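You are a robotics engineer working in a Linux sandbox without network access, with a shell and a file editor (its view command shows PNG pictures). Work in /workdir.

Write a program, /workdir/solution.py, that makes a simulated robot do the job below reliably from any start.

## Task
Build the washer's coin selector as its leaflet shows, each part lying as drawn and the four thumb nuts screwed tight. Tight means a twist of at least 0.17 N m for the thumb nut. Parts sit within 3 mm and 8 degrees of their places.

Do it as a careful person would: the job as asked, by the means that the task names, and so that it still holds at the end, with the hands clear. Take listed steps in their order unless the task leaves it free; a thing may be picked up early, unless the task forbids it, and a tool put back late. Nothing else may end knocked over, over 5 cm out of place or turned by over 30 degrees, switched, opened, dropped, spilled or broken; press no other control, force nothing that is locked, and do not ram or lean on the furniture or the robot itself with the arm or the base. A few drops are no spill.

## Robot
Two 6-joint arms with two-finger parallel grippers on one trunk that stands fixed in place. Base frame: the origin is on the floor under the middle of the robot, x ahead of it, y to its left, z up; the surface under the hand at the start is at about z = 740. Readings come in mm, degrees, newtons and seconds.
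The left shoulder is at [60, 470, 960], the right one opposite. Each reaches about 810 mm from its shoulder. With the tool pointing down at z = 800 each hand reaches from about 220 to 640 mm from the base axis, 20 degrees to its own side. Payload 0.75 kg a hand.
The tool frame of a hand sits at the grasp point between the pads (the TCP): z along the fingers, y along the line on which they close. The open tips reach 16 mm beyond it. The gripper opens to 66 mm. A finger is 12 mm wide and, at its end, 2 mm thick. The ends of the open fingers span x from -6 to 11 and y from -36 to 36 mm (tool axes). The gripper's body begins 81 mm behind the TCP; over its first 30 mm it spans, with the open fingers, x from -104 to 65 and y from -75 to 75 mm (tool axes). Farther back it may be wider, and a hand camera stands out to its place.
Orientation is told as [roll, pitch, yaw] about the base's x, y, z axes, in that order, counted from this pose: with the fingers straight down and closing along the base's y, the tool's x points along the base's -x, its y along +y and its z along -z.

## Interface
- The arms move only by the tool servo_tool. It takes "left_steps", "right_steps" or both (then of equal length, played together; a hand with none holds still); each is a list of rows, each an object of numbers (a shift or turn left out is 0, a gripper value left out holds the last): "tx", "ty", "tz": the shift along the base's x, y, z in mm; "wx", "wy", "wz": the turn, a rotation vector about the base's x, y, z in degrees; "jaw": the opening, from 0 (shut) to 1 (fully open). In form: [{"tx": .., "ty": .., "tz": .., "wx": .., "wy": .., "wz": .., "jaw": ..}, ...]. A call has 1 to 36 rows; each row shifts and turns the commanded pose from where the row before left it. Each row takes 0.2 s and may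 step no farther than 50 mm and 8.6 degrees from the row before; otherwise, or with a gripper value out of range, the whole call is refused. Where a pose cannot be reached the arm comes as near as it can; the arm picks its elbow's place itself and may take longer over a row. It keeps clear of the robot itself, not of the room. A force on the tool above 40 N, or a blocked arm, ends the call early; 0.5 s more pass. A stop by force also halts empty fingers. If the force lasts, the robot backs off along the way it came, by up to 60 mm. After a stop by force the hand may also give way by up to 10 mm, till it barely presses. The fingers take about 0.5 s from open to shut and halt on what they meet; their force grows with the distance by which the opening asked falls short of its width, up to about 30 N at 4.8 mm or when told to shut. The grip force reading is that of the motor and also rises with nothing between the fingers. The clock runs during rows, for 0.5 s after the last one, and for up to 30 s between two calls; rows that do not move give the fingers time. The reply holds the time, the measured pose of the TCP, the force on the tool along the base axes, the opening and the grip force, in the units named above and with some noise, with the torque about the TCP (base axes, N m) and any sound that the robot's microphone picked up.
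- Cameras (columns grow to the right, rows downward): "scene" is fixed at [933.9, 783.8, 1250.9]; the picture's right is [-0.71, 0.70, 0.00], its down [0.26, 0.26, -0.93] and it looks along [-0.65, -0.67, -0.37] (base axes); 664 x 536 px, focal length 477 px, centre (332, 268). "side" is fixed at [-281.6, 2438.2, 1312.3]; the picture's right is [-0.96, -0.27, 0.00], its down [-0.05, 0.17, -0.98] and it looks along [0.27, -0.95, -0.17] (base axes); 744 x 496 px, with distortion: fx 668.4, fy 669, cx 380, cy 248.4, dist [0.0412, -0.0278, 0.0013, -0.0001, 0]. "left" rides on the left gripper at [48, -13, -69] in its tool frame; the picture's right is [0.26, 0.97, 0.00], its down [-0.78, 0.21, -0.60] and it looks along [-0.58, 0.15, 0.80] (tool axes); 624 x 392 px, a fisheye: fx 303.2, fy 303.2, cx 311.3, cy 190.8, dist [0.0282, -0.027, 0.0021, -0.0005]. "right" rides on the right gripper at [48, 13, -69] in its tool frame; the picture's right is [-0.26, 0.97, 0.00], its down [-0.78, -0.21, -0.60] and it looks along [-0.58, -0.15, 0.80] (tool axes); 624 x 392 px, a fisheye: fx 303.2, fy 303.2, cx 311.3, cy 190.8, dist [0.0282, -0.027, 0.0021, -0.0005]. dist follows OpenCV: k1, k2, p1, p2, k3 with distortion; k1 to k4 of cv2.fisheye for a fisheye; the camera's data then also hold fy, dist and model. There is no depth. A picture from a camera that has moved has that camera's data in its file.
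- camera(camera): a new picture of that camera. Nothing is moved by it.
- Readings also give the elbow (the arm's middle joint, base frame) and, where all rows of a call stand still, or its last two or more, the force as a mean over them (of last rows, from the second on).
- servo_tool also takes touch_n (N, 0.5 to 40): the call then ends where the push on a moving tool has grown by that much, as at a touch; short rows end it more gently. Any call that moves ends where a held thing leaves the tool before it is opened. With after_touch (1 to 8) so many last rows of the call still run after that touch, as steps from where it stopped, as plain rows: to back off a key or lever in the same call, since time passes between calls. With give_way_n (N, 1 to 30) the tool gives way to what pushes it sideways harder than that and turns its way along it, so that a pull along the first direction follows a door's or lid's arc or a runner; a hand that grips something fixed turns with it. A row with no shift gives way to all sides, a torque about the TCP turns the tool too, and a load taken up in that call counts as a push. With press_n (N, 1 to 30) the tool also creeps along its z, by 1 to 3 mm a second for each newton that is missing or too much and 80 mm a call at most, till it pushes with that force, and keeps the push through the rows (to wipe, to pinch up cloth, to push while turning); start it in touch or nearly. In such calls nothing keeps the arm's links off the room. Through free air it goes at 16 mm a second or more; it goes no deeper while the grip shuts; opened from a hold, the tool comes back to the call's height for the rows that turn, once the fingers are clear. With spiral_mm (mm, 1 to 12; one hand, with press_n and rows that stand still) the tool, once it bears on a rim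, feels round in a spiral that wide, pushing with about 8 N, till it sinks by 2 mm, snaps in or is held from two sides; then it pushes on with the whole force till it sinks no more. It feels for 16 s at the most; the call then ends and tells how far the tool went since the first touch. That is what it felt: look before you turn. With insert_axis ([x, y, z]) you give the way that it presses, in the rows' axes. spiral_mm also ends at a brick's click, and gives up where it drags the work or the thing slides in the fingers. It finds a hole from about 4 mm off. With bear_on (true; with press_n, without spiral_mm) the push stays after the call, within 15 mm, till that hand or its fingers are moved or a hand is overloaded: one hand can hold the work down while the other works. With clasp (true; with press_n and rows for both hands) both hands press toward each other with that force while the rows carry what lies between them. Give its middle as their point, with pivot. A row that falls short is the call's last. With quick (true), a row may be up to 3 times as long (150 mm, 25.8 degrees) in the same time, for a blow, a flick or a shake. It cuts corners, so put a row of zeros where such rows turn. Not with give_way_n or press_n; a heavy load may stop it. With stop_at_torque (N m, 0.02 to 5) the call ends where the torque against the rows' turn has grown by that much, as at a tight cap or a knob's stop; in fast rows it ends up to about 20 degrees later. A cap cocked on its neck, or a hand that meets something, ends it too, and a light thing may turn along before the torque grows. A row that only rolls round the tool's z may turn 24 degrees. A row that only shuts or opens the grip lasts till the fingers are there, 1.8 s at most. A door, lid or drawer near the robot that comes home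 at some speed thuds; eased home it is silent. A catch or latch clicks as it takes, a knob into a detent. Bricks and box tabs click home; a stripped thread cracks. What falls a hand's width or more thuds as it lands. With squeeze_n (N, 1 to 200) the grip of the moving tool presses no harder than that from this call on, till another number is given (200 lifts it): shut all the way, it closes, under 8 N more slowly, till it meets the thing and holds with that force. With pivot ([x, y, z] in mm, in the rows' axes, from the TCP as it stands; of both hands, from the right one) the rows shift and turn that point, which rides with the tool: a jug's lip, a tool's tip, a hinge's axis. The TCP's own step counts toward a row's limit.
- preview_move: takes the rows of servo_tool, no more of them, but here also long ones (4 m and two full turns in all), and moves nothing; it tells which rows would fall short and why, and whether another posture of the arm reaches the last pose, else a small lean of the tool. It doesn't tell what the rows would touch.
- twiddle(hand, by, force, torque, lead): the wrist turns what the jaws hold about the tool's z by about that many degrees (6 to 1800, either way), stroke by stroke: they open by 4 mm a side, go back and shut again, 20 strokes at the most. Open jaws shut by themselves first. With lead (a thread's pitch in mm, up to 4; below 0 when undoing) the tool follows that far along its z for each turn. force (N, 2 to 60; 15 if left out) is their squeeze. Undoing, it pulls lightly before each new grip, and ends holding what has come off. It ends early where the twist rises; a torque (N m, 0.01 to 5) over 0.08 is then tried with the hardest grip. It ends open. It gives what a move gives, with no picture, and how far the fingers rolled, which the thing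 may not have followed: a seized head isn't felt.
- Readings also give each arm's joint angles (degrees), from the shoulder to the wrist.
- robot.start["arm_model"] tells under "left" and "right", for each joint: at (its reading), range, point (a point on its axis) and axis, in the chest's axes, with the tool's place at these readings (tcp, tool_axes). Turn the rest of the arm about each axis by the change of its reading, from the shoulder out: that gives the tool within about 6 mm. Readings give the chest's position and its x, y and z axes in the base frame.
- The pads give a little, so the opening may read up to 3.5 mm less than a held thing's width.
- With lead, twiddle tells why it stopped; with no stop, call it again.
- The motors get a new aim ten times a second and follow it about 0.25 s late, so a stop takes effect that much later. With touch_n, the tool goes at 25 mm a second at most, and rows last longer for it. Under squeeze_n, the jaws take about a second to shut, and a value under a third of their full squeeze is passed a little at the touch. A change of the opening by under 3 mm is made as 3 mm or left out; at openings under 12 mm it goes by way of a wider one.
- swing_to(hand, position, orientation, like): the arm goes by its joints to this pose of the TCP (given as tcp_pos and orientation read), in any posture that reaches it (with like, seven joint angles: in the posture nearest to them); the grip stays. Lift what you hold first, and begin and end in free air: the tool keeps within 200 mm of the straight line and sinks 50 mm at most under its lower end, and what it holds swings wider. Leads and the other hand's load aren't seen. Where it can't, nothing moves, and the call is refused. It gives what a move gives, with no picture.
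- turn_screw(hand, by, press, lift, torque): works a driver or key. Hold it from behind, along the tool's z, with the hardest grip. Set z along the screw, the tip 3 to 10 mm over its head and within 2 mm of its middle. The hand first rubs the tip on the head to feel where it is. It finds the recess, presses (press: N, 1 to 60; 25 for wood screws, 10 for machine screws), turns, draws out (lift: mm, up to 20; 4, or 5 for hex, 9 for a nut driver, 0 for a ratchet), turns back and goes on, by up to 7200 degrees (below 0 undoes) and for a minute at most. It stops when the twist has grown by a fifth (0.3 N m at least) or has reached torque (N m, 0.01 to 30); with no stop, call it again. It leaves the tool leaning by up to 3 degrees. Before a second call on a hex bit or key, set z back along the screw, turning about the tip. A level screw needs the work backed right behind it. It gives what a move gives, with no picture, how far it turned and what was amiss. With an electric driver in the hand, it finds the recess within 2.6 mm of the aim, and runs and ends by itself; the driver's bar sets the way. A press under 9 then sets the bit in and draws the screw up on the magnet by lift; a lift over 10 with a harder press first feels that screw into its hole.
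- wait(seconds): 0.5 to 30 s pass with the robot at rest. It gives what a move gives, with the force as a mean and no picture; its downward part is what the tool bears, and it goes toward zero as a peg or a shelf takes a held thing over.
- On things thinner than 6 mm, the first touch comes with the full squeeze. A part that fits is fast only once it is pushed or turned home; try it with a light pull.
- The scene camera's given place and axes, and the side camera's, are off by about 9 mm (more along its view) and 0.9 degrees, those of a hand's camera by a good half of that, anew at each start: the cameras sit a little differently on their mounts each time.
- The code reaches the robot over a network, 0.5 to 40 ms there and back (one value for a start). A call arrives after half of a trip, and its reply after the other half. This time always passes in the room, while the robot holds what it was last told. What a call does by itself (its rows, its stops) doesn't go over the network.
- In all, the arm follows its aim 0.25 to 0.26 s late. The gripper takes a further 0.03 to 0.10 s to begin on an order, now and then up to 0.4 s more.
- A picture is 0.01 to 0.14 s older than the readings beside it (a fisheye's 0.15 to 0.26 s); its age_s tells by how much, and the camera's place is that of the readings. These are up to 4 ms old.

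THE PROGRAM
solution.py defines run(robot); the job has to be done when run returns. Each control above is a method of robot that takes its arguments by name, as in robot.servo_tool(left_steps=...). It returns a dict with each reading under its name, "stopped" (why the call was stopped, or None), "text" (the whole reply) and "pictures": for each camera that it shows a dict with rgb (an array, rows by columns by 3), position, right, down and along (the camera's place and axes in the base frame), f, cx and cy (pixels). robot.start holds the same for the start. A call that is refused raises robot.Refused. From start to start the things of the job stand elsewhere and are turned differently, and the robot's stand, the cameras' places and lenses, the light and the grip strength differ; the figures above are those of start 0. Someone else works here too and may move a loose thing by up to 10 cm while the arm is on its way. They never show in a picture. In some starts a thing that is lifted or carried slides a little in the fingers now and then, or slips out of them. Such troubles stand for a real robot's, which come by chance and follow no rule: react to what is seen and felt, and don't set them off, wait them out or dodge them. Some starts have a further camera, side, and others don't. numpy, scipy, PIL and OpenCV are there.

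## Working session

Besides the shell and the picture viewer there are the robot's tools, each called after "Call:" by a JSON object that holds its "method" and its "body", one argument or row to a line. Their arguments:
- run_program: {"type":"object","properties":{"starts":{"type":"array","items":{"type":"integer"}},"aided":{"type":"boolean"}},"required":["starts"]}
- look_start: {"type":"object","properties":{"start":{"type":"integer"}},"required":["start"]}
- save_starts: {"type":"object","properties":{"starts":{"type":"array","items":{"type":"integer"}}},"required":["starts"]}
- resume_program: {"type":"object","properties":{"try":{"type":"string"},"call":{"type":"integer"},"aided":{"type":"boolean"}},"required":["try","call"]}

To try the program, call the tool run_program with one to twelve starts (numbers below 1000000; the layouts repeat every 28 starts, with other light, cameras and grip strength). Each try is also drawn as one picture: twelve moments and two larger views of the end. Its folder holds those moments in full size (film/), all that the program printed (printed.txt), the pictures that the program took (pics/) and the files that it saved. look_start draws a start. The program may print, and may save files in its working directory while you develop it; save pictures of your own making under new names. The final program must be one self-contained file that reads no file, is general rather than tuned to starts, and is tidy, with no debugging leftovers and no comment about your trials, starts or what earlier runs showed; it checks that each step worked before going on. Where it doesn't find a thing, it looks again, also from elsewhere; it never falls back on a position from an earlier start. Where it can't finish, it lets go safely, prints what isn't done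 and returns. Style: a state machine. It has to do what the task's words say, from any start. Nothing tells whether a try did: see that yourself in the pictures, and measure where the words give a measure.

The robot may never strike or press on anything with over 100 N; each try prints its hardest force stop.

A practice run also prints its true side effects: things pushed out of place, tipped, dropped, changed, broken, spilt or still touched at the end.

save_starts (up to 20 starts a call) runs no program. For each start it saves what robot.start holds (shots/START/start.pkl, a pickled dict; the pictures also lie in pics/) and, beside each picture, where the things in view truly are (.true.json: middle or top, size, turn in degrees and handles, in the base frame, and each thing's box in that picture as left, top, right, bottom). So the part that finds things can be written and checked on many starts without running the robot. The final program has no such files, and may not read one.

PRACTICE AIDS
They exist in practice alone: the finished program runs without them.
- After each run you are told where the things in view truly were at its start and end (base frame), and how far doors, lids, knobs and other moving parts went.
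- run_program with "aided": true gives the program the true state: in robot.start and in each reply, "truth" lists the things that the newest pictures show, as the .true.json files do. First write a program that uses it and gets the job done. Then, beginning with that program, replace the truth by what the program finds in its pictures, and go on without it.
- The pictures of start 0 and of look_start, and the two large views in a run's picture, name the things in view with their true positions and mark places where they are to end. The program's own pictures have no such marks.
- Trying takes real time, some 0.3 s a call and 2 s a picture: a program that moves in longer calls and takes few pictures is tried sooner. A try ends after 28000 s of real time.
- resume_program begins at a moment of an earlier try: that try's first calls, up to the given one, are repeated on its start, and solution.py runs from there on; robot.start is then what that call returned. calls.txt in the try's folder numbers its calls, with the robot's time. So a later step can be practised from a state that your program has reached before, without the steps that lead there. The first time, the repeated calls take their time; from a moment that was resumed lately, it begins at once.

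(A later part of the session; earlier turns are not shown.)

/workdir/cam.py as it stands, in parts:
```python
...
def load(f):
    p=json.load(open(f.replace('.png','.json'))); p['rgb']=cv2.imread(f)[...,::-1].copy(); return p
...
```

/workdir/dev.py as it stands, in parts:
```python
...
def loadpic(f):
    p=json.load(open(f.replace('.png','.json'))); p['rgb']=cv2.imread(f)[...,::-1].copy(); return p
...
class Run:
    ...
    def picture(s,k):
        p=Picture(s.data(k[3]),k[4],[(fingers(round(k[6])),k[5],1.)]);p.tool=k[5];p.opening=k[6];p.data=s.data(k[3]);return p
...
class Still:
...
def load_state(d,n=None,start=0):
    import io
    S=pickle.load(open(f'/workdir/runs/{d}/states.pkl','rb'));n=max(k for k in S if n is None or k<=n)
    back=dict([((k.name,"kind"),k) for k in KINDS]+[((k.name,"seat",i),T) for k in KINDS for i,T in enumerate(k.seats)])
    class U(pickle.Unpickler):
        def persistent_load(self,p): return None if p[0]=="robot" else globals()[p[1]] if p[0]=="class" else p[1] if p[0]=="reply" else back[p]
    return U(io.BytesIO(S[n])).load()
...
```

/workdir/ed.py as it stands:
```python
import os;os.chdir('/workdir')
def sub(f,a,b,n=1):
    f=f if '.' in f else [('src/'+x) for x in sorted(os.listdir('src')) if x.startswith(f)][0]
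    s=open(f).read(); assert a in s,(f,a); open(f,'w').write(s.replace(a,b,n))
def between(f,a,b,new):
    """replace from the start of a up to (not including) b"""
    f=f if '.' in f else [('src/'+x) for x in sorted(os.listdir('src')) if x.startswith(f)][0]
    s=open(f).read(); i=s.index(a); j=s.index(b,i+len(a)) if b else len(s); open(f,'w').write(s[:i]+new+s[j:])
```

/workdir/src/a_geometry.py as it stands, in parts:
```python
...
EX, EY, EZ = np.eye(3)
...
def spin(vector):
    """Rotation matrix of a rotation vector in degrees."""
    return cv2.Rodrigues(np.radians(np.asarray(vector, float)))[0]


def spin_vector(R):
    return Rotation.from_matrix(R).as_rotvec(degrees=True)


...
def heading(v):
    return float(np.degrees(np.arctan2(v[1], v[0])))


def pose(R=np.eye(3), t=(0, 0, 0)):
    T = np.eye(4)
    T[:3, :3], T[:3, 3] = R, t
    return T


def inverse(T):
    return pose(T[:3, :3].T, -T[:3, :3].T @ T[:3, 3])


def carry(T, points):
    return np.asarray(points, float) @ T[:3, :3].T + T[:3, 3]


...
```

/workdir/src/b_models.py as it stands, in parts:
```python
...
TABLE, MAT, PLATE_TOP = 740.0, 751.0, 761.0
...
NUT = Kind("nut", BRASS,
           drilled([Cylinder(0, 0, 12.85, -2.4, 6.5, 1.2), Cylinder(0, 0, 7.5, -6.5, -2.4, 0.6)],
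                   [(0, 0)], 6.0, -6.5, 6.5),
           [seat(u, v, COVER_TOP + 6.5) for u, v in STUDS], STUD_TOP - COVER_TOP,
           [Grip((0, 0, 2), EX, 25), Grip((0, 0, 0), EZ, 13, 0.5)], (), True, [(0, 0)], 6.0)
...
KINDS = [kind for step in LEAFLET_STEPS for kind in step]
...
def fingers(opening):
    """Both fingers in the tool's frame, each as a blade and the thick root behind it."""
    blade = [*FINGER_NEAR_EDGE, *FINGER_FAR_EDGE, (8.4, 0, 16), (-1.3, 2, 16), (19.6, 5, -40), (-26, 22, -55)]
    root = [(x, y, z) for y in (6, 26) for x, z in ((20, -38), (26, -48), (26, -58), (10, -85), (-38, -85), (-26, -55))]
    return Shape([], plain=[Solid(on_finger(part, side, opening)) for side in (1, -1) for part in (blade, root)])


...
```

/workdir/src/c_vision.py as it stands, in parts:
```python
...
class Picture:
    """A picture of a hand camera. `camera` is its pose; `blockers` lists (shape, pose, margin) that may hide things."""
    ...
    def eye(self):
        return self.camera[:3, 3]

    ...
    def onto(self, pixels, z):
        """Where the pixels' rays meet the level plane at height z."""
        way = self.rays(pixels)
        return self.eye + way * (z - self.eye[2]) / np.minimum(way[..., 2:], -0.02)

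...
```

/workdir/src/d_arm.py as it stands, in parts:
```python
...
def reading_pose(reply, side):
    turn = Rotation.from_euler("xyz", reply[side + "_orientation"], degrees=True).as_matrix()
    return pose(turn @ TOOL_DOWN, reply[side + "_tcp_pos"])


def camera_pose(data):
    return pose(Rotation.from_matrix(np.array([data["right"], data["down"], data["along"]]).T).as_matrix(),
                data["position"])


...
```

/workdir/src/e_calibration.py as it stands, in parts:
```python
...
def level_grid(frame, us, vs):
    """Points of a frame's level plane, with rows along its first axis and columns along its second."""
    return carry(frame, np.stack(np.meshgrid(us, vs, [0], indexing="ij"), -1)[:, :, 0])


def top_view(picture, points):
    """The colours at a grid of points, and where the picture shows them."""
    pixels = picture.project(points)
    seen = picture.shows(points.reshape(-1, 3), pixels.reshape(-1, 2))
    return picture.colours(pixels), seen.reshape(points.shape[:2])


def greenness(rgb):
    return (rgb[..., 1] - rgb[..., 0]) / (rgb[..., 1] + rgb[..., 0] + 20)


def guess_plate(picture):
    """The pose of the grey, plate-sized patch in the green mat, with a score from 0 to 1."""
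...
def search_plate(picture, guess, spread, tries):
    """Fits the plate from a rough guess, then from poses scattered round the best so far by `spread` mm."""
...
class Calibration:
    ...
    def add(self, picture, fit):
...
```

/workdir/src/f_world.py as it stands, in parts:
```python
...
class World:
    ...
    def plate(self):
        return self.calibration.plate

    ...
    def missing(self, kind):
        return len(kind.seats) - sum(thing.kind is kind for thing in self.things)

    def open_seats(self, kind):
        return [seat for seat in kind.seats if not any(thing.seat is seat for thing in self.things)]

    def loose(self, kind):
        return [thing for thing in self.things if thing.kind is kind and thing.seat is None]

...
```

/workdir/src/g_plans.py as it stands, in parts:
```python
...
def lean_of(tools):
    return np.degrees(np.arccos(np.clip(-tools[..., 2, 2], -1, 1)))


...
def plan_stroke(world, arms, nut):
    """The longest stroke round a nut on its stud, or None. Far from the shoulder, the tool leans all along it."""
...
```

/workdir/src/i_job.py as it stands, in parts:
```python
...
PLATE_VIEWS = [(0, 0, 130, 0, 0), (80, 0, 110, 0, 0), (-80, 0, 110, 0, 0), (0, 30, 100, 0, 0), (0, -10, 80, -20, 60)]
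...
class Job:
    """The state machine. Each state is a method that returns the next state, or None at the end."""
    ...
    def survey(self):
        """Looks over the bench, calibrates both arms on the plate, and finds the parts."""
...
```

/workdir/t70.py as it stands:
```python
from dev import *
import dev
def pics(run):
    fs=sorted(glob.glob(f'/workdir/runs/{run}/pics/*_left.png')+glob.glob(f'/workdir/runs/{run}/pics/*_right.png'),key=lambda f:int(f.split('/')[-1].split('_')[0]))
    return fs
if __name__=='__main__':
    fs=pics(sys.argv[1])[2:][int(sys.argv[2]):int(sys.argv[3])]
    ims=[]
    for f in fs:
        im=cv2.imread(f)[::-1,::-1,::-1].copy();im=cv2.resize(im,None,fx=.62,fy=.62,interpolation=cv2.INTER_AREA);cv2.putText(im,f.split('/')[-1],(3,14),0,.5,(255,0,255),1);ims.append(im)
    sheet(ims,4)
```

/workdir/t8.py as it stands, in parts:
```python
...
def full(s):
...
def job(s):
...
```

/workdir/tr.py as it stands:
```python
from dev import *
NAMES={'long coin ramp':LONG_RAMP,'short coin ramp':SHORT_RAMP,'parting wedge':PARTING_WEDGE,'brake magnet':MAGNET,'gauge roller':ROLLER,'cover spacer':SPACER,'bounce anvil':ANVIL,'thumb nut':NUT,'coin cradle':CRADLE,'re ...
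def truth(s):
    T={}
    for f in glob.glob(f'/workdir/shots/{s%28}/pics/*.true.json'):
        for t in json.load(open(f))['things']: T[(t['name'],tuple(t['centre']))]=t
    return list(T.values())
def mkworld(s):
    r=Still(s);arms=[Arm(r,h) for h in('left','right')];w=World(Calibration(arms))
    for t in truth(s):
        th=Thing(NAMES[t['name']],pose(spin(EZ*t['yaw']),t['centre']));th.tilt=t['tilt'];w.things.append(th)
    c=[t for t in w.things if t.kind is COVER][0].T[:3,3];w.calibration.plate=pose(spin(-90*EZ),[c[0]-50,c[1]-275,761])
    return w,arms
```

View /workdir/pics/m1.png

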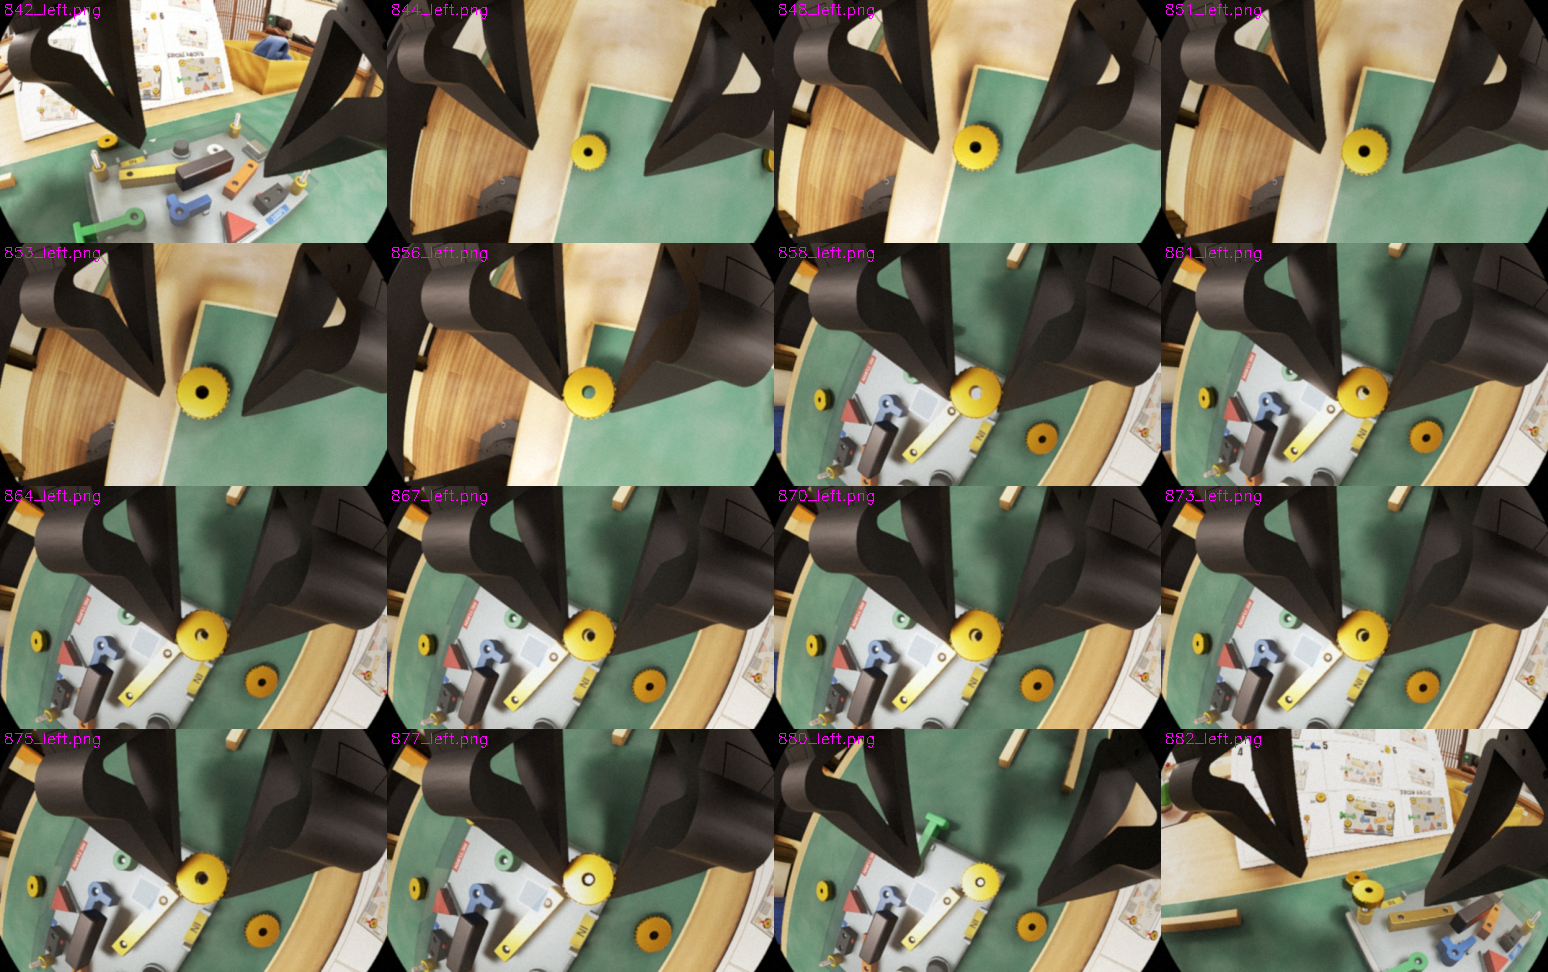

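```bash
cd /workdir && cat > t73.py <<'EOF'
from t8 import *
for d in sorted(glob.glob('runs/03[2-7]_*')):
    try: job,_=load_state(d[5:])
    except Exception as e: continue
    w=job.world
    if w.plate is None: continue
    print(d[5:],w.plate[:3,3],spin_vector(w.plate[:3,:3]@spin(-heading(w.plate[:,0])*EZ))[:2],'mat',w.mat[:3,3],'leaf',None if w.leaflet is None else carry(inverse(w.mat),w.leaflet[:3,3]))
w,arms=full(6)
for th in w.things:
    if th.kind is not NUT: th.seat=w.open_seats(th.kind)[0]
nut=w.loose(NUT)[0];nut.seat=NUT.seats[0]
for z in (762,761,760,759.5,759,758.5,758):
    w.calibration.plate=pose(spin(-90*EZ),[534,0,z]);s=plan_stroke(w,arms,nut);print(z,f"{s.span}/{lean_of(s.tool):.0f}" if s else 'NONE')
EOF
python3 t73.py
```

```text
032_start0 [483.73 -47.71 760.82] [-0.09  0.01] mat [449.63 -48.36 750.97] leaf [-138.26  214.71   -6.75]
032_start11 [481.56  49.11 764.83] [-0.13 -0.21] mat [445.1   52.82 751.08] leaf [ 23.43 240.74  -6.  ]
032_start15 [472.9  -45.9  762.22] [-0.05 -0.07] mat [440.17 -49.02 751.02] leaf [ 28.56 268.97  -6.51]
032_start22 [ 474.11 -152.55  760.32] [-0.07 -0.1 ] mat [ 442.65 -151.58  751.02] leaf [-48.96 253.16  -6.82]
032_start3 [484.56 -50.48 764.17] [ 0.13 -0.34] mat [450.75 -51.76 750.99] leaf [-10.99 244.54  -5.72]Traceback (most recent call last):
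  File "/workdir/t73.py", line 7, in <module>
    print(d[5:],w.plate[:3,3],spin_vector(w.plate[:3,:3]@spin(-heading(w.plate[:,0])*EZ))[:2],'mat',w.mat[:3,3],'leaf',None if w.leaflet is None else carry(inverse(w.mat),w.leaflet[:3,3]))
                                                                                                    ~~~~~^^^^^^
TypeError: 'NoneType' object is not subscriptable
```

```bash
cd /workdir && sed -i 's/if w.plate is None: continue/if w.mat is None: continue/' t73.py && python3 t73.py
```

```text
032_start0 [483.73 -47.71 760.82] [-0.09  0.01] mat [449.63 -48.36 750.97] leaf [-138.26  214.71   -6.75]
032_start11 [481.56  49.11 764.83] [-0.13 -0.21] mat [445.1   52.82 751.08] leaf [ 23.43 240.74  -6.  ]
032_start15 [472.9  -45.9  762.22] [-0.05 -0.07] mat [440.17 -49.02 751.02] leaf [ 28.56 268.97  -6.51]
032_start22 [ 474.11 -152.55  760.32] [-0.07 -0.1 ] mat [ 442.65 -151.58  751.02] leaf [-48.96 253.16  -6.82]
032_start3 [484.56 -50.48 764.17] [ 0.13 -0.34] mat [450.75 -51.76 750.99] leaf [-10.99 244.54  -5.72]
032_start8 [482.38  53.2  757.98] [0.34 0.17] mat [448.35  52.31 751.05] leaf [ -0.88 260.2   -6.46]
032_start9 [487.25  47.63 763.07] [-0.08 -0.08] mat [451.56  48.24 751.04] leaf [-47.99 258.52  -5.57]
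033_start12 [488.61  51.74 761.72] [0.01 0.01] mat [452.66  51.99 751.37] leaf [-107.6   262.15   -6.37]
033_start14 [481.98 -50.52 760.01] [-0.04 -0.01] mat [447.51 -51.8  750.94] leaf [-106.45  219.89   -7.29]
033_start17 [475.5   47.77 761.23] [0.13 0.02] mat [441.59  48.32 751.28] leaf [  2.53 232.97  -6.02]
033_start2 [485.72  47.57 762.88] [-0.01 -0.14] mat [450.16  47.67 751.55] leaf [-25.09 239.72  -5.64]
033_start24 [495.04 -40.79 763.  ] [-0.11 -0.34] mat [450.49 -48.91 751.  ] leaf [-56.34 243.97  -5.88]
033_start4 [479.46 106.1  760.12] [ 0.42 -0.08] mat [447.93  97.11 751.16] leaf [ -4.63 247.93  -6.35]
033_start7 [487.39  44.47 761.88] [-0.02 -0.05] mat [451.06  44.16 751.  ] leaf [ 34.08 252.35  -6.4 ]
033_start8 [481.49  50.34 761.09] [0.18 0.14] mat [448.45  52.26 750.96] leaf [ -0.83 260.31  -6.11]
034_start12 [489.05  52.57 760.99] [ 0.02 -0.04] mat [452.91  52.19 751.38] leaf [-107.69  262.25   -6.41]
034_start14 [478.46 -49.38 760.74] [-0.01 -0.05] mat [447.05 -51.83 750.99] leaf [-95.88 221.58  -6.5 ]
034_start17 [476.26  49.02 760.55] [ 0.32 -0.21] mat [441.83  48.41 751.09] leaf [  2.38 233.31  -5.9 ]
034_start18 [535.01  52.39 763.3 ] [ 0.23 -0.31] mat [498.24  51.79 751.41] leaf [ -7.22 235.77  -5.96]
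034_start2 [484.22  50.15 763.86] [ 0.04 -0.27] mat [449.76  47.74 751.63] leaf [-25.22 239.92  -5.7 ]
034_start20 [ 478.67 -103.4   761.03] [0.1 0. ] mat [ 445.73 -102.44  750.95] leaf [-140.22  247.75   -6.02]
034_start23 [438.54  -4.23 761.42] [ 0.33 -0.11] mat [402.56  -4.98 751.18] leaf [ 37.22 240.96  -6.91]
034_start24 [484.44 -46.4  762.95] [-0.05 -0.36] mat [450.57 -48.44 750.9 ] leaf [-56.14 243.8   -5.96]
035_start23 [439.06  -3.93 761.32] [ 0.31 -0.12] mat [402.56  -4.98 751.18] leaf [ 37.22 240.96  -6.91]
036_start28 [481.63 -47.95 759.98] [-0.13  0.08] mat [448.9  -47.98 750.7 ] leaf [-138.25  215.49   -6.62]
036_start29 [478.63 -50.95 759.92] [0.18 0.27] mat [443.4  -51.95 751.11] leaf [ 37.17 240.53  -6.65]
036_start31 [482.74 -49.47 762.15] [ 0.08 -0.3 ] mat [450.42 -52.15 751.23] leaf [-10.78 244.    -6.12]
036_start32 [484.52  99.24 760.56] [ 0.27 -0.07] mat [449.55  97.27 751.07] leaf [ -4.92 249.34  -6.72]
036_start33 [482.4   49.3  759.69] [-0.07 -0.03] mat [449.09  49.13 751.24] leaf [-65.33 228.29  -6.66]
036_start34 [528.46   4.3  761.28] [0.29 0.02] mat [497.1    2.26 751.21] leaf [  0.85 224.38  -6.15]
036_start35 [488.12  43.05 762.2 ] [ 0.   -0.07] mat [452.13  45.04 750.94] leaf [ 34.53 252.36  -6.22]
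036_start36 [474.22  55.27 759.93] [0.3  0.06] mat [446.39  52.54 751.04] leaf [ -0.93 259.46  -6.28]
036_start37 [487.91  48.15 762.34] [-0.09 -0.06] mat [452.15  47.73 751.49] leaf [-47.72 258.02  -6.22]
036_start38 [486.31 -47.24 761.5 ] [ 0.06 -0.07] mat [450.28 -48.49 751.31] leaf [  7.29 255.69  -6.69]
036_start53 [487.88  -4.37 762.12] [ 0.08 -0.12] mat [452.    -5.38 751.08] leaf [ 35.41 218.24  -6.27]
036_start54 [482.32  47.51 761.18] [ 0.04 -0.01] mat [446.23  46.55 751.25] leaf [-57.53 225.71  -6.27]
037_start30 [483.61  48.14 763.25] [-0.02 -0.28] mat [450.31  47.26 751.59] leaf [-25.52 239.81  -5.82]
037_start39 [481.72  51.35 762.38] [ 0.03 -0.09] mat [443.92  51.17 751.25] leaf [ 23.22 241.21  -6.11]
037_start41 [486.82  50.99 764.97] [-0.04 -0.28] mat [448.99  49.84 751.18] leaf [-19.73 253.96  -6.  ]
037_start42 [476.79 -53.02 760.28] [-0.09 -0.03] mat [446.86 -51.88 751.01] leaf [-96.52 221.8   -6.37]
037_start43 [469.51 -48.49 761.62] [ 0.04 -0.12] mat [439.04 -48.75 751.02] leaf [ 19.43 269.12  -6.25]
037_start44 [478.43  52.9  761.02] [ 0.06 -0.17] mat [441.2   52.28 751.26] leaf [ 28.93 264.99  -5.94]
037_start47 [ 483.19 -108.06  760.08] [0.03 0.17] mat [ 452.54 -105.78  750.78] leaf [-88.5  218.03  -6.71]
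037_start49 [477.66 -51.32 759.11] [-0.    0.07] mat [443.92 -51.46 750.55] leaf [-50.09 228.64  -6.05]
037_start50 [ 480.87 -152.37  761.59] [-0.24 -0.08] mat [ 442.95 -150.31  750.56] leaf [-47.67 253.48  -6.94]
037_start59 [480.14 -41.75 764.04] [ 0.16 -0.38] mat [450.71 -51.98 751.29] leaf [-10.52 244.02  -5.98]
037_start63 [488.56  43.65 761.59] [-0.03 -0.14] mat [451.99  43.72 751.46] leaf [ 34.22 252.22  -6.23]
037_start65 [488.81  47.69 762.63] [-0.05 -0.18] mat [452.35  48.54 751.38] leaf [-47.43 258.37  -5.96]
762 80/30
761 80/30
760 80/30
759.5 80/30
759 64/24
758.5 NONE
758 NONE
```

```bash
cd /workdir && cat > t74.py <<'EOF'
from t70 import *
ref=Still(0).start
mount={h:inverse(reading_pose(ref,h))@camera_pose(ref['pictures'][h]) for h in('left','right')}
rows=[];seen=set()
for d in sorted(glob.glob('runs/03[2-9]_*'))[::-1]:
    n=d.split('start')[1]
    if n in seen: continue
    fs=pics(d[5:])[2:]
    if len(fs)<30: continue
    seen.add(n)
    for f in (fs[16],fs[25]):
        h='left' if 'left' in f else 'right';p=loadpic(f);C=camera_pose(p);tool=C@inverse(mount[h]);P=Picture(p,C,[(fingers(66),tool,8.)])
        c=carry(tool,[-12,0,130]);pts=level_grid(pose(t=[c[0],c[1],761]),np.arange(-130,131,4),np.arange(-200,201,4));rgb,s=top_view(P,pts)
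        o=np.abs(pts-c);inner=s&(o[...,0]<45)&(o[...,1]<70);outer=s&((o[...,0]>95)|(o[...,1]>125))&(pts[...,0]<c[0]+100)
        a,b=np.median(rgb[inner],0),np.median(rgb[outer],0)
        rows.append((greenness(a),n,h,a,b,greenness(b),(rgb[inner].max(-1)>252).mean()))
for r in sorted(rows,key=lambda r:r[0]): print(f"{r[1]:>4} {r[2]:5} plate {r[3].round()} g {r[0]:.3f} b/g {np.log(r[3][2]/r[3][1]):.2f} clip {r[6]:.2f} | mat {r[4].round()} g {r[5]:.3f}")
EOF
python3 t74.py
```

```text
   0 right plate [201. 172. 142.] g -0.076 b/g -0.19 clip 0.00 | mat [133. 166. 121.] g 0.102
 125 right plate [231. 201. 176.] g -0.067 b/g -0.13 clip 0.03 | mat [164. 190. 146.] g 0.071
  35 right plate [203. 178. 152.] g -0.063 b/g -0.15 clip 0.00 | mat [141. 170. 128.] g 0.089
  12 right plate [175. 154. 145.] g -0.059 b/g -0.06 clip 0.00 | mat [128. 164. 141.] g 0.117
   9 right plate [158. 139. 122.] g -0.059 b/g -0.13 clip 0.00 | mat [113. 147. 117.] g 0.119
   3 right plate [174. 156. 146.] g -0.052 b/g -0.06 clip 0.00 | mat [101. 127. 103.] g 0.105
  29 left  plate [210. 189. 172.] g -0.050 b/g -0.09 clip 0.00 | mat [103. 127.  94.] g 0.096
  54 left  plate [228. 207. 189.] g -0.046 b/g -0.09 clip 0.13 | mat [107. 127.  91.] g 0.080
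  30 left  plate [236. 214. 201.] g -0.046 b/g -0.06 clip 0.10 | mat [133. 163. 128.] g 0.096
  42 right plate [189. 171. 148.] g -0.045 b/g -0.15 clip 0.00 | mat [121. 153. 117.] g 0.111
 117 right plate [190. 173. 163.] g -0.044 b/g -0.06 clip 0.00 | mat [130. 169. 145.] g 0.123
  33 left  plate [219. 200. 187.] g -0.043 b/g -0.07 clip 0.00 | mat [111. 129. 101.] g 0.069
  15 right plate [235. 215. 194.] g -0.043 b/g -0.10 clip 0.22 | mat [157. 197. 150.] g 0.106
 130 left  plate [246. 225. 210.] g -0.043 b/g -0.07 clip 0.26 | mat [121. 126.  95.] g 0.020
  42 left  plate [238. 218. 201.] g -0.042 b/g -0.08 clip 0.20 | mat [120. 148. 114.] g 0.099
 118 right plate [181. 166. 149.] g -0.041 b/g -0.11 clip 0.00 | mat [112. 150. 121.] g 0.133
  38 right plate [221. 204. 179.] g -0.039 b/g -0.13 clip 0.06 | mat [126. 162. 122.] g 0.116
  47 right plate [228. 210. 193.] g -0.039 b/g -0.09 clip 0.09 | mat [148. 186. 141.] g 0.106
 124 right plate [140. 129. 117.] g -0.038 b/g -0.10 clip 0.00 | mat [ 99. 135. 109.] g 0.141
  47 left  plate [245. 226. 207.] g -0.037 b/g -0.09 clip 0.37 | mat [158. 186. 131.] g 0.077
  41 left  plate [192. 177. 171.] g -0.037 b/g -0.04 clip 0.00 | mat [ 90. 114.  94.] g 0.106
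 130 right plate [213. 198. 177.] g -0.036 b/g -0.11 clip 0.00 | mat [177. 206. 174.] g 0.072
 132 right plate [225. 208. 197.] g -0.036 b/g -0.06 clip 0.00 | mat [147. 179. 146.] g 0.090
  65 right plate [197. 183. 167.] g -0.035 b/g -0.09 clip 0.00 | mat [162. 184. 156.] g 0.062
  20 left  plate [219. 203. 199.] g -0.034 b/g -0.02 clip 0.00 | mat [101. 139. 116.] g 0.143
 133 right plate [236. 219. 201.] g -0.034 b/g -0.09 clip 0.24 | mat [168. 209. 167.] g 0.104
 136 right plate [211. 197. 184.] g -0.034 b/g -0.07 clip 0.00 | mat [140. 185. 149.] g 0.130
  44 right plate [204. 190. 178.] g -0.034 b/g -0.07 clip 0.00 | mat [148. 188. 160.] g 0.115
  49 right plate [187. 174. 168.] g -0.033 b/g -0.03 clip 0.00 | mat [111. 148. 128.] g 0.134
  18 right plate [169. 158. 145.] g -0.032 b/g -0.09 clip 0.00 | mat [112. 152. 124.] g 0.140
   7 right plate [202. 190. 175.] g -0.031 b/g -0.08 clip 0.00 | mat [182. 208. 184.] g 0.064
  50 left  plate [166. 155. 143.] g -0.031 b/g -0.08 clip 0.00 | mat [ 85. 119.  93.] g 0.151
   8 right plate [211. 198. 180.] g -0.030 b/g -0.10 clip 0.00 | mat [156. 199. 166.] g 0.115
 139 left  plate [228. 214. 207.] g -0.030 b/g -0.04 clip 0.05 | mat [125. 165. 132.] g 0.130
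   9 left  plate [215. 202. 192.] g -0.030 b/g -0.05 clip 0.00 | mat [110. 142. 113.] g 0.118
   2 right plate [211. 198. 177.] g -0.029 b/g -0.12 clip 0.00 | mat [138. 180. 140.] g 0.125
  28 right plate [219. 206. 191.] g -0.029 b/g -0.08 clip 0.00 | mat [159. 195. 156.] g 0.098
   2 left  plate [178. 167. 148.] g -0.029 b/g -0.12 clip 0.00 | mat [ 83. 104.  78.] g 0.103
   4 right plate [197. 187. 173.] g -0.027 b/g -0.08 clip 0.00 | mat [117. 156. 127.] g 0.131
  32 right plate [218. 206. 193.] g -0.027 b/g -0.06 clip 0.00 | mat [140. 178. 145.] g 0.112
 117 left  plate [222. 210. 209.] g -0.027 b/g -0.00 clip 0.01 | mat [114. 139. 114.] g 0.092
  37 right plate [171. 162. 154.] g -0.025 b/g -0.05 clip 0.00 | mat [146. 174. 157.] g 0.081
  31 left  plate [223. 212. 208.] g -0.025 b/g -0.02 clip 0.00 | mat [111. 124. 101.] g 0.049
  39 right plate [200. 190. 171.] g -0.024 b/g -0.10 clip 0.00 | mat [137. 184. 146.] g 0.137
  30 right plate [182. 173. 160.] g -0.024 b/g -0.08 clip 0.00 | mat [131. 173. 143.] g 0.130
 133 left  plate [234. 224. 208.] g -0.022 b/g -0.07 clip 0.00 | mat [128. 166. 119.] g 0.123
  12 left  plate [206. 197. 197.] g -0.021 b/g 0.00 clip 0.00 | mat [111. 130. 116.] g 0.073
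  32 left  plate [203. 195. 190.] g -0.020 b/g -0.03 clip 0.00 | mat [ 97. 112.  94.] g 0.065
  28 left  plate [177. 170. 151.] g -0.019 b/g -0.12 clip 0.00 | mat [ 90. 123.  88.] g 0.142
 135 right plate [188. 181. 171.] g -0.019 b/g -0.05 clip 0.00 | mat [123. 172. 144.] g 0.154
   0 left  plate [203. 195. 183.] g -0.019 b/g -0.06 clip 0.00 | mat [111. 153. 117.] g 0.151
  11 right plate [194. 186. 179.] g -0.018 b/g -0.04 clip 0.00 | mat [156. 205. 188.] g 0.129
  54 right plate [211. 203. 184.] g -0.018 b/g -0.10 clip 0.00 | mat [168. 210. 178.] g 0.106
  22 right plate [231. 223. 221.] g -0.017 b/g -0.01 clip 0.13 | mat [143. 192. 162.] g 0.136
  41 right plate [190. 184. 179.] g -0.017 b/g -0.02 clip 0.00 | mat [122. 167. 143.] g 0.145
 136 left  plate [207. 200. 196.] g -0.017 b/g -0.02 clip 0.00 | mat [106. 143. 110.] g 0.140
  63 right plate [177. 171. 163.] g -0.016 b/g -0.05 clip 0.00 | mat [150. 188. 172.] g 0.104
  34 right plate [187. 181. 169.] g -0.016 b/g -0.07 clip 0.00 | mat [131. 180. 149.] g 0.147
  20 right plate [198. 192. 191.] g -0.015 b/g -0.01 clip 0.00 | mat [118. 159. 137.] g 0.137
  17 right plate [194. 188. 180.] g -0.015 b/g -0.04 clip 0.00 | mat [149. 186. 165.] g 0.103
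   8 left  plate [187. 181. 179.] g -0.015 b/g -0.01 clip 0.00 | mat [ 90. 109.  89.] g 0.088
  38 left  plate [244. 237. 229.] g -0.014 b/g -0.04 clip 0.00 | mat [137. 186. 142.] g 0.143
  44 left  plate [200. 194. 193.] g -0.014 b/g -0.01 clip 0.00 | mat [ 94. 123. 103.] g 0.122
 132 left  plate [231. 224. 218.] g -0.014 b/g -0.03 clip 0.00 | mat [127. 168. 135.] g 0.133
  14 right plate [210. 204. 195.] g -0.013 b/g -0.05 clip 0.01 | mat [152. 198. 171.] g 0.125
   3 left  plate [208. 203. 198.] g -0.013 b/g -0.02 clip 0.00 | mat [ 93. 111.  89.] g 0.080
   4 left  plate [216. 210. 204.] g -0.013 b/g -0.03 clip 0.00 | mat [106. 132. 108.] g 0.099
  15 left  plate [254. 248. 228.] g -0.012 b/g -0.08 clip 0.83 | mat [153. 188. 120.] g 0.095
  37 left  plate [227. 222. 219.] g -0.012 b/g -0.01 clip 0.00 | mat [108. 144. 122.] g 0.135
  43 right plate [189. 185. 182.] g -0.011 b/g -0.01 clip 0.00 | mat [128. 170. 144.] g 0.133
  59 right plate [168. 164. 157.] g -0.011 b/g -0.04 clip 0.00 | mat [118. 155. 129.] g 0.126
  49 left  plate [232. 227. 228.] g -0.010 b/g 0.00 clip 0.00 | mat [123. 164. 132.] g 0.132
 139 right plate [227. 222. 217.] g -0.010 b/g -0.02 clip 0.24 | mat [170. 216. 195.] g 0.115
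  36 right plate [194. 190. 183.] g -0.010 b/g -0.03 clip 0.00 | mat [133. 178. 158.] g 0.138
 124 left  plate [182. 178. 171.] g -0.010 b/g -0.04 clip 0.00 | mat [69. 88. 69.] g 0.108
  53 left  plate [212. 208. 203.] g -0.009 b/g -0.02 clip 0.00 | mat [120. 170. 140.] g 0.159
 118 left  plate [224. 220. 216.] g -0.008 b/g -0.02 clip 0.00 | mat [115. 149. 127.] g 0.119
 126 right plate [160. 157. 155.] g -0.007 b/g -0.01 clip 0.00 | mat [103. 152. 132.] g 0.179
  23 right plate [201. 199. 157.] g -0.007 b/g -0.23 clip 0.11 | mat [160. 198. 166.] g 0.101
 126 left  plate [222. 219. 218.] g -0.006 b/g -0.00 clip 0.03 | mat [111. 161. 140.] g 0.172
  63 left  plate [216. 213. 213.] g -0.006 b/g -0.00 clip 0.00 | mat [113. 134. 108.] g 0.081
  35 left  plate [211. 208. 203.] g -0.006 b/g -0.02 clip 0.00 | mat [ 99. 116.  88.] g 0.072
  50 right plate [189. 187. 182.] g -0.005 b/g -0.03 clip 0.00 | mat [119. 164. 135.] g 0.147
  24 right plate [207. 205. 207.] g -0.004 b/g 0.01 clip 0.00 | mat [146. 190. 178.] g 0.126
  14 left  plate [203. 203. 199.] g -0.002 b/g -0.02 clip 0.00 | mat [103. 144. 121.] g 0.154
  29 right plate [255. 254. 242.] g -0.001 b/g -0.05 clip 0.92 | mat [177. 225. 176.] g 0.113
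  43 left  plate [216. 216. 212.] g -0.001 b/g -0.02 clip 0.00 | mat [123. 168. 119.] g 0.143
  24 left  plate [254. 254. 255.] g -0.000 b/g 0.00 clip 0.77 | mat [127. 168. 146.] g 0.130
 125 left  plate [255. 255. 253.] g -0.000 b/g -0.01 clip 0.88 | mat [133. 150. 114.] g 0.055
  34 left  plate [207. 207. 207.] g -0.000 b/g 0.00 clip 0.00 | mat [107. 144. 123.] g 0.135
   7 left  plate [255. 255. 254.] g -0.000 b/g -0.00 clip 0.96 | mat [192. 193. 135.] g 0.002
  11 left  plate [219. 220. 222.] g 0.001 b/g 0.01 clip 0.10 | mat [ 90. 120.  95.] g 0.128
  59 left  plate [205. 206. 201.] g 0.002 b/g -0.03 clip 0.00 | mat [102. 111.  88.] g 0.041
  53 right plate [168. 169. 161.] g 0.003 b/g -0.05 clip 0.00 | mat [107. 159. 135.] g 0.183
  33 right plate [196. 197. 194.] g 0.003 b/g -0.02 clip 0.00 | mat [151. 193. 173.] g 0.114
  36 left  plate [224. 226. 223.] g 0.005 b/g -0.01 clip 0.04 | mat [109. 143. 123.] g 0.124
  22 left  plate [152. 155. 156.] g 0.009 b/g 0.00 clip 0.00 | mat [ 69. 106.  90.] g 0.186
 135 left  plate [223. 228. 230.] g 0.010 b/g 0.01 clip 0.08 | mat [117. 172. 144.] g 0.178
  18 left  plate [205. 210. 212.] g 0.012 b/g 0.01 clip 0.00 | mat [ 85. 115.  96.] g 0.134
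  39 left  plate [164. 168. 166.] g 0.013 b/g -0.01 clip 0.00 | mat [ 73. 101.  75.] g 0.145
  17 left  plate [196. 202. 209.] g 0.014 b/g 0.03 clip 0.00 | mat [ 94. 115.  97.] g 0.094
  31 right plate [176. 187. 191.] g 0.027 b/g 0.02 clip 0.00 | mat [112. 164. 142.] g 0.176
 129 left  plate [239. 254. 254.] g 0.028 b/g 0.00 clip 0.69 | mat [123. 174. 147.] g 0.158
  65 left  plate [221. 239. 244.] g 0.037 b/g 0.02 clip 0.38 | mat [108. 154. 130.] g 0.161
  23 right plate [ 86. 107.  78.] g 0.094 b/g -0.31 clip 0.00 | mat [175. 199. 151.] g 0.059
 129 left  plate [147. 213. 197.] g 0.173 b/g -0.08 clip 0.05 | mat [245. 254. 246.] g 0.016
```

```bash
cd /workdir && cat > t75.py <<'EOF'
from t70 import *
ref=Still(0).start
mount={h:inverse(reading_pose(ref,h))@camera_pose(ref['pictures'][h]) for h in('left','right')}
rows=[];seen=set()
lg=lambda c:np.log([c[0]/c[1],c[2]/c[1]])
for d in sorted(glob.glob('runs/03[2-9]_*'))[::-1]:
    n=d.split('start')[1]
    if n in seen or n in('129','23'): continue
    fs=pics(d[5:])[2:]
    if len(fs)<34: continue
    seen.add(n)
    for first in (16,25):
        h='left' if 'left' in fs[first] else 'right';pl=[]
        for f,(turn,lean,dist,x,y) in zip(fs[first:first+4],PLATE_VIEWS):
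            p=loadpic(f);C=camera_pose(p);tool=C@inverse(mount[h]);P=Picture(p,C,[(fingers(66),tool,8.)])
            c=carry(tool,[-12,0,dist]);pts=level_grid(pose(t=[c[0],c[1],761]),np.arange(-45,46,4),np.arange(-70,71,4));rgb,s=top_view(P,pts);pl.append(rgb[s])
        pl=np.vstack(pl);ok=(pl.max(1)<245)&(pl.min(1)>80);plate=np.median(np.log(pl[ok][:,[0,2]]/pl[ok][:,1:2]),0)
        near=[loadpic(f)['rgb'] for f in fs[:16] if h in f];A=np.array(near,np.float32);mean=A.mean(0);sd=A.std(0).max(-1)
        m=(A.max((0,3))<120)&(mean.min(-1)>20);fin=lg(mean[m].mean(0))
        px=A[:4,::3,::3].reshape(-1,3);g=greenness(px);mm=(g>.06)&(px[:,1]>90)&(px[:,1]<200);mat=np.median(np.log(px[mm][:,[0,2]]/px[mm][:,1:2]),0)
        rows.append((n,h,*plate,*fin,*mat,ok.mean(),np.median(pl[:,1])))
X=np.array([r[2:] for r in rows]);pickle.dump(rows,open('casts.pkl','wb'))
np.set_printoptions(precision=3)
print('mean',X.mean(0),'\nsd',X.std(0),'\nmin',X.min(0),'\nmax',X.max(0));print(np.corrcoef(X[:,:6].T))
print('plate-finger sd',(X[:,:2]-X[:,2:4]).std(0),'plate-mat sd',(X[:,:2]-X[:,4:6]).std(0))
for h in('left','right'):
    Y=np.array([r[2:] for r in rows if r[1]==h]);print(h,Y.mean(0),'p-f',(Y[:,:2]-Y[:,2:4]).std(0),np.abs(Y[:,:2]-Y[:,2:4]-(Y[:,:2]-Y[:,2:4]).mean(0)).max(0),'p-m',(Y[:,:2]-Y[:,4:6]).std(0))
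EOF
python3 t75.py; cat tr.py | head -30
```

```text
mean [  0.045  -0.049   0.209  -0.229  -0.252  -0.201   0.862 200.095] 
sd [ 0.044  0.044  0.06   0.063  0.046  0.056  0.204 23.586] 
min [ -0.069  -0.176   0.073  -0.386  -0.359  -0.345   0.048 130.727] 
max [  0.217   0.032   0.413  -0.086  -0.166  -0.086   0.999 254.687]
[[ 1.    -0.823  0.918 -0.713  0.75  -0.698]
 [-0.823  1.    -0.783  0.924 -0.62   0.88 ]
 [ 0.918 -0.783  1.    -0.786  0.907 -0.758]
 [-0.713  0.924 -0.786  1.    -0.691  0.874]
 [ 0.75  -0.62   0.907 -0.691  1.    -0.662]
 [-0.698  0.88  -0.758  0.874 -0.662  1.   ]]
plate-finger sd [0.026 0.028] plate-mat sd [0.032 0.027]
left [  0.037  -0.035   0.201  -0.207  -0.251  -0.199   0.835 209.302] p-f [0.027 0.029] [0.066 0.064] p-m [0.031 0.024]
right [  0.054  -0.064   0.217  -0.251  -0.252  -0.203   0.888 190.887] p-f [0.025 0.025] [0.045 0.075] p-m [0.03  0.025]
from dev import *
NAMES={'long coin ramp':LONG_RAMP,'short coin ramp':SHORT_RAMP,'parting wedge':PARTING_WEDGE,'brake magnet':MAGNET,'gauge roller':ROLLER,'cover spacer':SPACER,'bounce anvil':ANVIL,'thumb nut':NUT,'coin cradle':CRADLE,'return lever':LEVER,'counting switch':SWITCH,'selector cover':COVER}
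def truth(s):
    T={}
    for f in glob.glob(f'/workdir/shots/{s%28}/pics/*.true.json'):
        for t in json.load(open(f))['things']: T[(t['name'],tuple(t['centre']))]=t
    return list(T.values())
def mkworld(s):
    r=Still(s);arms=[Arm(r,h) for h in('left','right')];w=World(Calibration(arms))
    for t in truth(s):
        th=Thing(NAMES[t['name']],pose(spin(EZ*t['yaw']),t['centre']));th.tilt=t['tilt'];w.things.append(th)
    c=[t for t in w.things if t.kind is COVER][0].T[:3,3];w.calibration.plate=pose(spin(-90*EZ),[c[0]-50,c[1]-275,761])
    return w,arms/workdir/t75.py:20: RuntimeWarning: divide by zero encountered in log
  px=A[:4,::3,::3].reshape(-1,3);g=greenness(px);mm=(g>.06)&(px[:,1]>90)&(px[:,1]<200);mat=np.median(np.log(px[mm][:,[0,2]]/px[mm][:,1:2]),0)
```

```bash
cd /workdir && cat > t76.py <<'EOF'
"""survey on saved pictures with a synthetic colour cast; compares with the truth"""
from t71 import *
import tr,io,contextlib
from multiprocessing import Pool
casts={(r[0],r[1]):np.array(r[2:4]) for r in pickle.load(open('casts.pkl','rb'))}
TARGET=dict(same=None,cool=(-.11,.08),warm=(.23,-.21),green=(-.05,-.14),pink=(.15,.05))
class Cast(Replay):
    def camera(s,camera):
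        r=super().camera(camera);p=r['pictures'][camera]
        if s.target is not None:
            d=np.exp(np.array(s.target)-casts.get((s.n,camera),np.array(s.target)));g=np.array([d[0],1,d[1]]);x=p['rgb'].astype(np.float32)
            p['rgb']=np.uint8(np.clip(np.where(x>252,np.maximum(x,x*g),x*g)*s.gain+.5,0,255))
        return r
def one(a):
    run,mode,gain=a;r=Cast(run);r.n=run.split('start')[1];r.target=TARGET[mode];r.gain=gain;job=Job(r);buf=io.StringIO();t0=time.time()
    try:
        with contextlib.redirect_stdout(buf): st=job.survey()
    except (AssertionError,IndexError): st=None
    if st!=job.choose: return f'{run} {mode}: FAILED '+' '.join(l.split()[1] for l in buf.getvalue().splitlines() if 'plate' in l)
    T=tr.truth(int(r.n));w=job.world;bad=[];lead=[];miss=[]
    def hit(th): return [t for t in T if tr.NAMES[t['name']] is th.kind and np.linalg.norm(np.array(t['centre'])[:2]-th.T[:2,3])<20]
    for th in w.things:
        if not hit(th) and not (th.kind is NUT and not any(np.linalg.norm(np.array(t['centre'])[:2]-th.T[:2,3])<20 for t in T)): bad.append(f'{th.kind.name}@{th.T[:2,3].round()}:{th.score:.2f}')
    for k in KINDS:
        if w.missing(k): (lead if any(l.kind is k and (hit(l) or k is NUT) for l in job.leads) else miss).append(k.name)
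    sc=[float(l.split()[1]) for l in buf.getvalue().splitlines() if l.startswith('  plate')]
    return f'{run} {mode}: plate min {min(sc):.2f} false {bad} lead {lead} MISSING {miss} ({time.time()-t0:.0f}s)'
if __name__=='__main__':
    runs=[d[5:] for pat in sys.argv[1].split(',') for d in sorted(glob.glob('runs/'+pat))]
    with Pool(2) as p:
        for l in p.imap(one,[(r,m,float(sys.argv[3]) if sys.argv[3:] else 1.) for r in runs for m in sys.argv[2].split(',')]): print(l,flush=True)
EOF
python3 - <<'EOF'
from ed import *
between('e','def guess_plate(','def search_plate(','''def guess_plate(picture):
    """The pose of the grey, plate-sized patch in the green mat, with a score from 0 to 1."""
    steps = np.arange(-80, 81) * 4.0
    points = level_grid(pose(t=picture.onto(picture.centre + [0, -70], PLATE_TOP)), steps, steps)
    rgb, seen = top_view(picture, points)
    best = (0.0, np.eye(4))
    grid = level_grid(np.eye(4), steps[45:-45], steps[45:-45])
    for least_green, turn in product((-0.01, 0.02, 0.06), range(-110, -69, 5)):
        green = np.clip((greenness(rgb) - least_green) / 0.06, 0, 1) * seen
        grey = np.clip(3.5 - 10 * np.ptp(rgb, axis=2) / (rgb.max(2) + 20), 0, 1) * (1 - green) * seen
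        outside = (np.abs(grid @ spin(turn * EZ))[..., :2] - [97, 67]).max(-1)
        inner, outer = (((outside > low) & (outside < low + 18)).astype(np.float32) for low in (-20, 2))
        shares = [cv2.filter2D(layer.astype(np.float32), -1, ring / ring.sum(), borderType=cv2.BORDER_CONSTANT)
                  for layer, ring in ((grey - green, inner), (green, outer))]
        score = np.minimum(*shares) + 0.5 * (shares[0] + shares[1])
        if score.max() / 2 > best[0]:
            best = (score.max() / 2, pose(spin(turn * EZ), points[np.unravel_index(score.argmax(), score.shape)]))
    return best


''')
EOF
timeout 560 python3 t76.py '039_start118,039_start130,039_start126,039_start132' same,cool,warm; python3 t71.py 039_start129 2>&1 | head -9
```

```text
039_start118 same: plate min 0.61 false [] lead [] MISSING [] (27s)
039_start118 cool: plate min 0.61 false [] lead ['magnet'] MISSING [] (34s)
039_start118 warm: plate min 0.19 false [] lead [] MISSING [] (34s)
039_start130 same: plate min 0.60 false [] lead [] MISSING [] (33s)
039_start130 cool: plate min 0.60 false [] lead [] MISSING [] (30s)
039_start130 warm: FAILED 
039_start126 same: plate min 0.64 false [] lead ['lever', 'spacer'] MISSING [] (32s)
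039_start126 cool: plate min 0.64 false [] lead ['short ramp', 'lever', 'spacer', 'cover'] MISSING [] (35s)
039_start126 warm: plate min 0.63 false [] lead ['lever', 'spacer'] MISSING [] (39s)
039_start132 same: plate min 0.61 false [] lead [] MISSING [] (26s)
039_start132 cool: plate min 0.62 false [] lead [] MISSING ['anvil'] (27s)
039_start132 warm: plate min 0.60 false [] lead [] MISSING [] (27s)
==
mount left [ 0.42 -0.13  0.18 -1.43 -3.51  9.36] 0.98
mount right [-0.25 -0.08 -0.08 -6.46 -5.62  2.08] 0.99
  plate 0.59 822 [-1.05 -1.37  0.12  0.55  4.69  0.79]
  plate 0.61 706 [-0.1  -0.12 -0.09  1.61 -1.14  0.01]
  plate 0.63 769 [-0.08 -0.31 -0.06  0.13  0.42  0.4 ]
  plate 0.67 809 [-0.14  0.15  0.06 -0.31  1.39  0.57]
  plate 0.64 566 [ 0.16 -0.57 -0.05  0.44 -0.01 -0.6 ]
Traceback (most recent call last):
```

```bash
cd /workdir && cat > t77.py <<'EOF'
from t70 import *
rows=pickle.load(open('casts.pkl','rb'));X=[]
for r in rows:
    d=sorted(glob.glob(f'runs/03[2-9]_start{r[0]}'))[::-1];d=[x for x in d if len(pics(x[5:]))>=36][0]
    A=np.array([loadpic(f)['rgb'] for f in pics(d[5:])[2:18] if r[1] in f],np.float32)[:,::2,::2]
    mean,top=A.mean(0),A.max((0,3));y,x=np.mgrid[:392:2,:624:2];lit=np.hypot(x-311.3,y-190.8)<.52*624-4;out=[]
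    for q in (12,20):
        f=mean[lit&(top<=np.percentile(top[lit],q))].mean(0);out+=[*np.log(f[[0,2]]/f[1]),f[1]]
        out+=[*np.log((f[[0,2]]+25)/(f[1]+25))]
    X.append([*r[2:4],*out])
X=np.array(X);np.set_printoptions(precision=3)
for c in (2,5,7,10):
    A=np.c_[X[:,c:c+2]-X[:,c:c+2].mean(0)];Y=X[:,:2]-X[:,:2].mean(0);k=(A*Y).sum()/(A*A).sum();print(c,'mean',X[:,c:c+2].mean(0),'k',k,'res sd',(Y-k*A).std(0),'max',np.abs(Y-k*A).max(0))
print('level',X[:,4].min(),X[:,4].max(),X[:,9].min(),X[:,9].max())
EOF
python3 t77.py
```

```text
2 mean [ 0.227 -0.26 ] k 0.5980725 res sd [0.018 0.02 ] max [0.052 0.058]
5 mean [ 0.129 -0.13 ] k 1.0469993 res sd [0.021 0.022] max [0.062 0.063]
7 mean [ 0.219 -0.245] k 0.62258214 res sd [0.017 0.018] max [0.048 0.053]
10 mean [ 0.13 -0.13] k 1.0310669 res sd [0.021 0.021] max [0.058 0.058]
level 16.42132 43.432816 18.944498 48.829166
```

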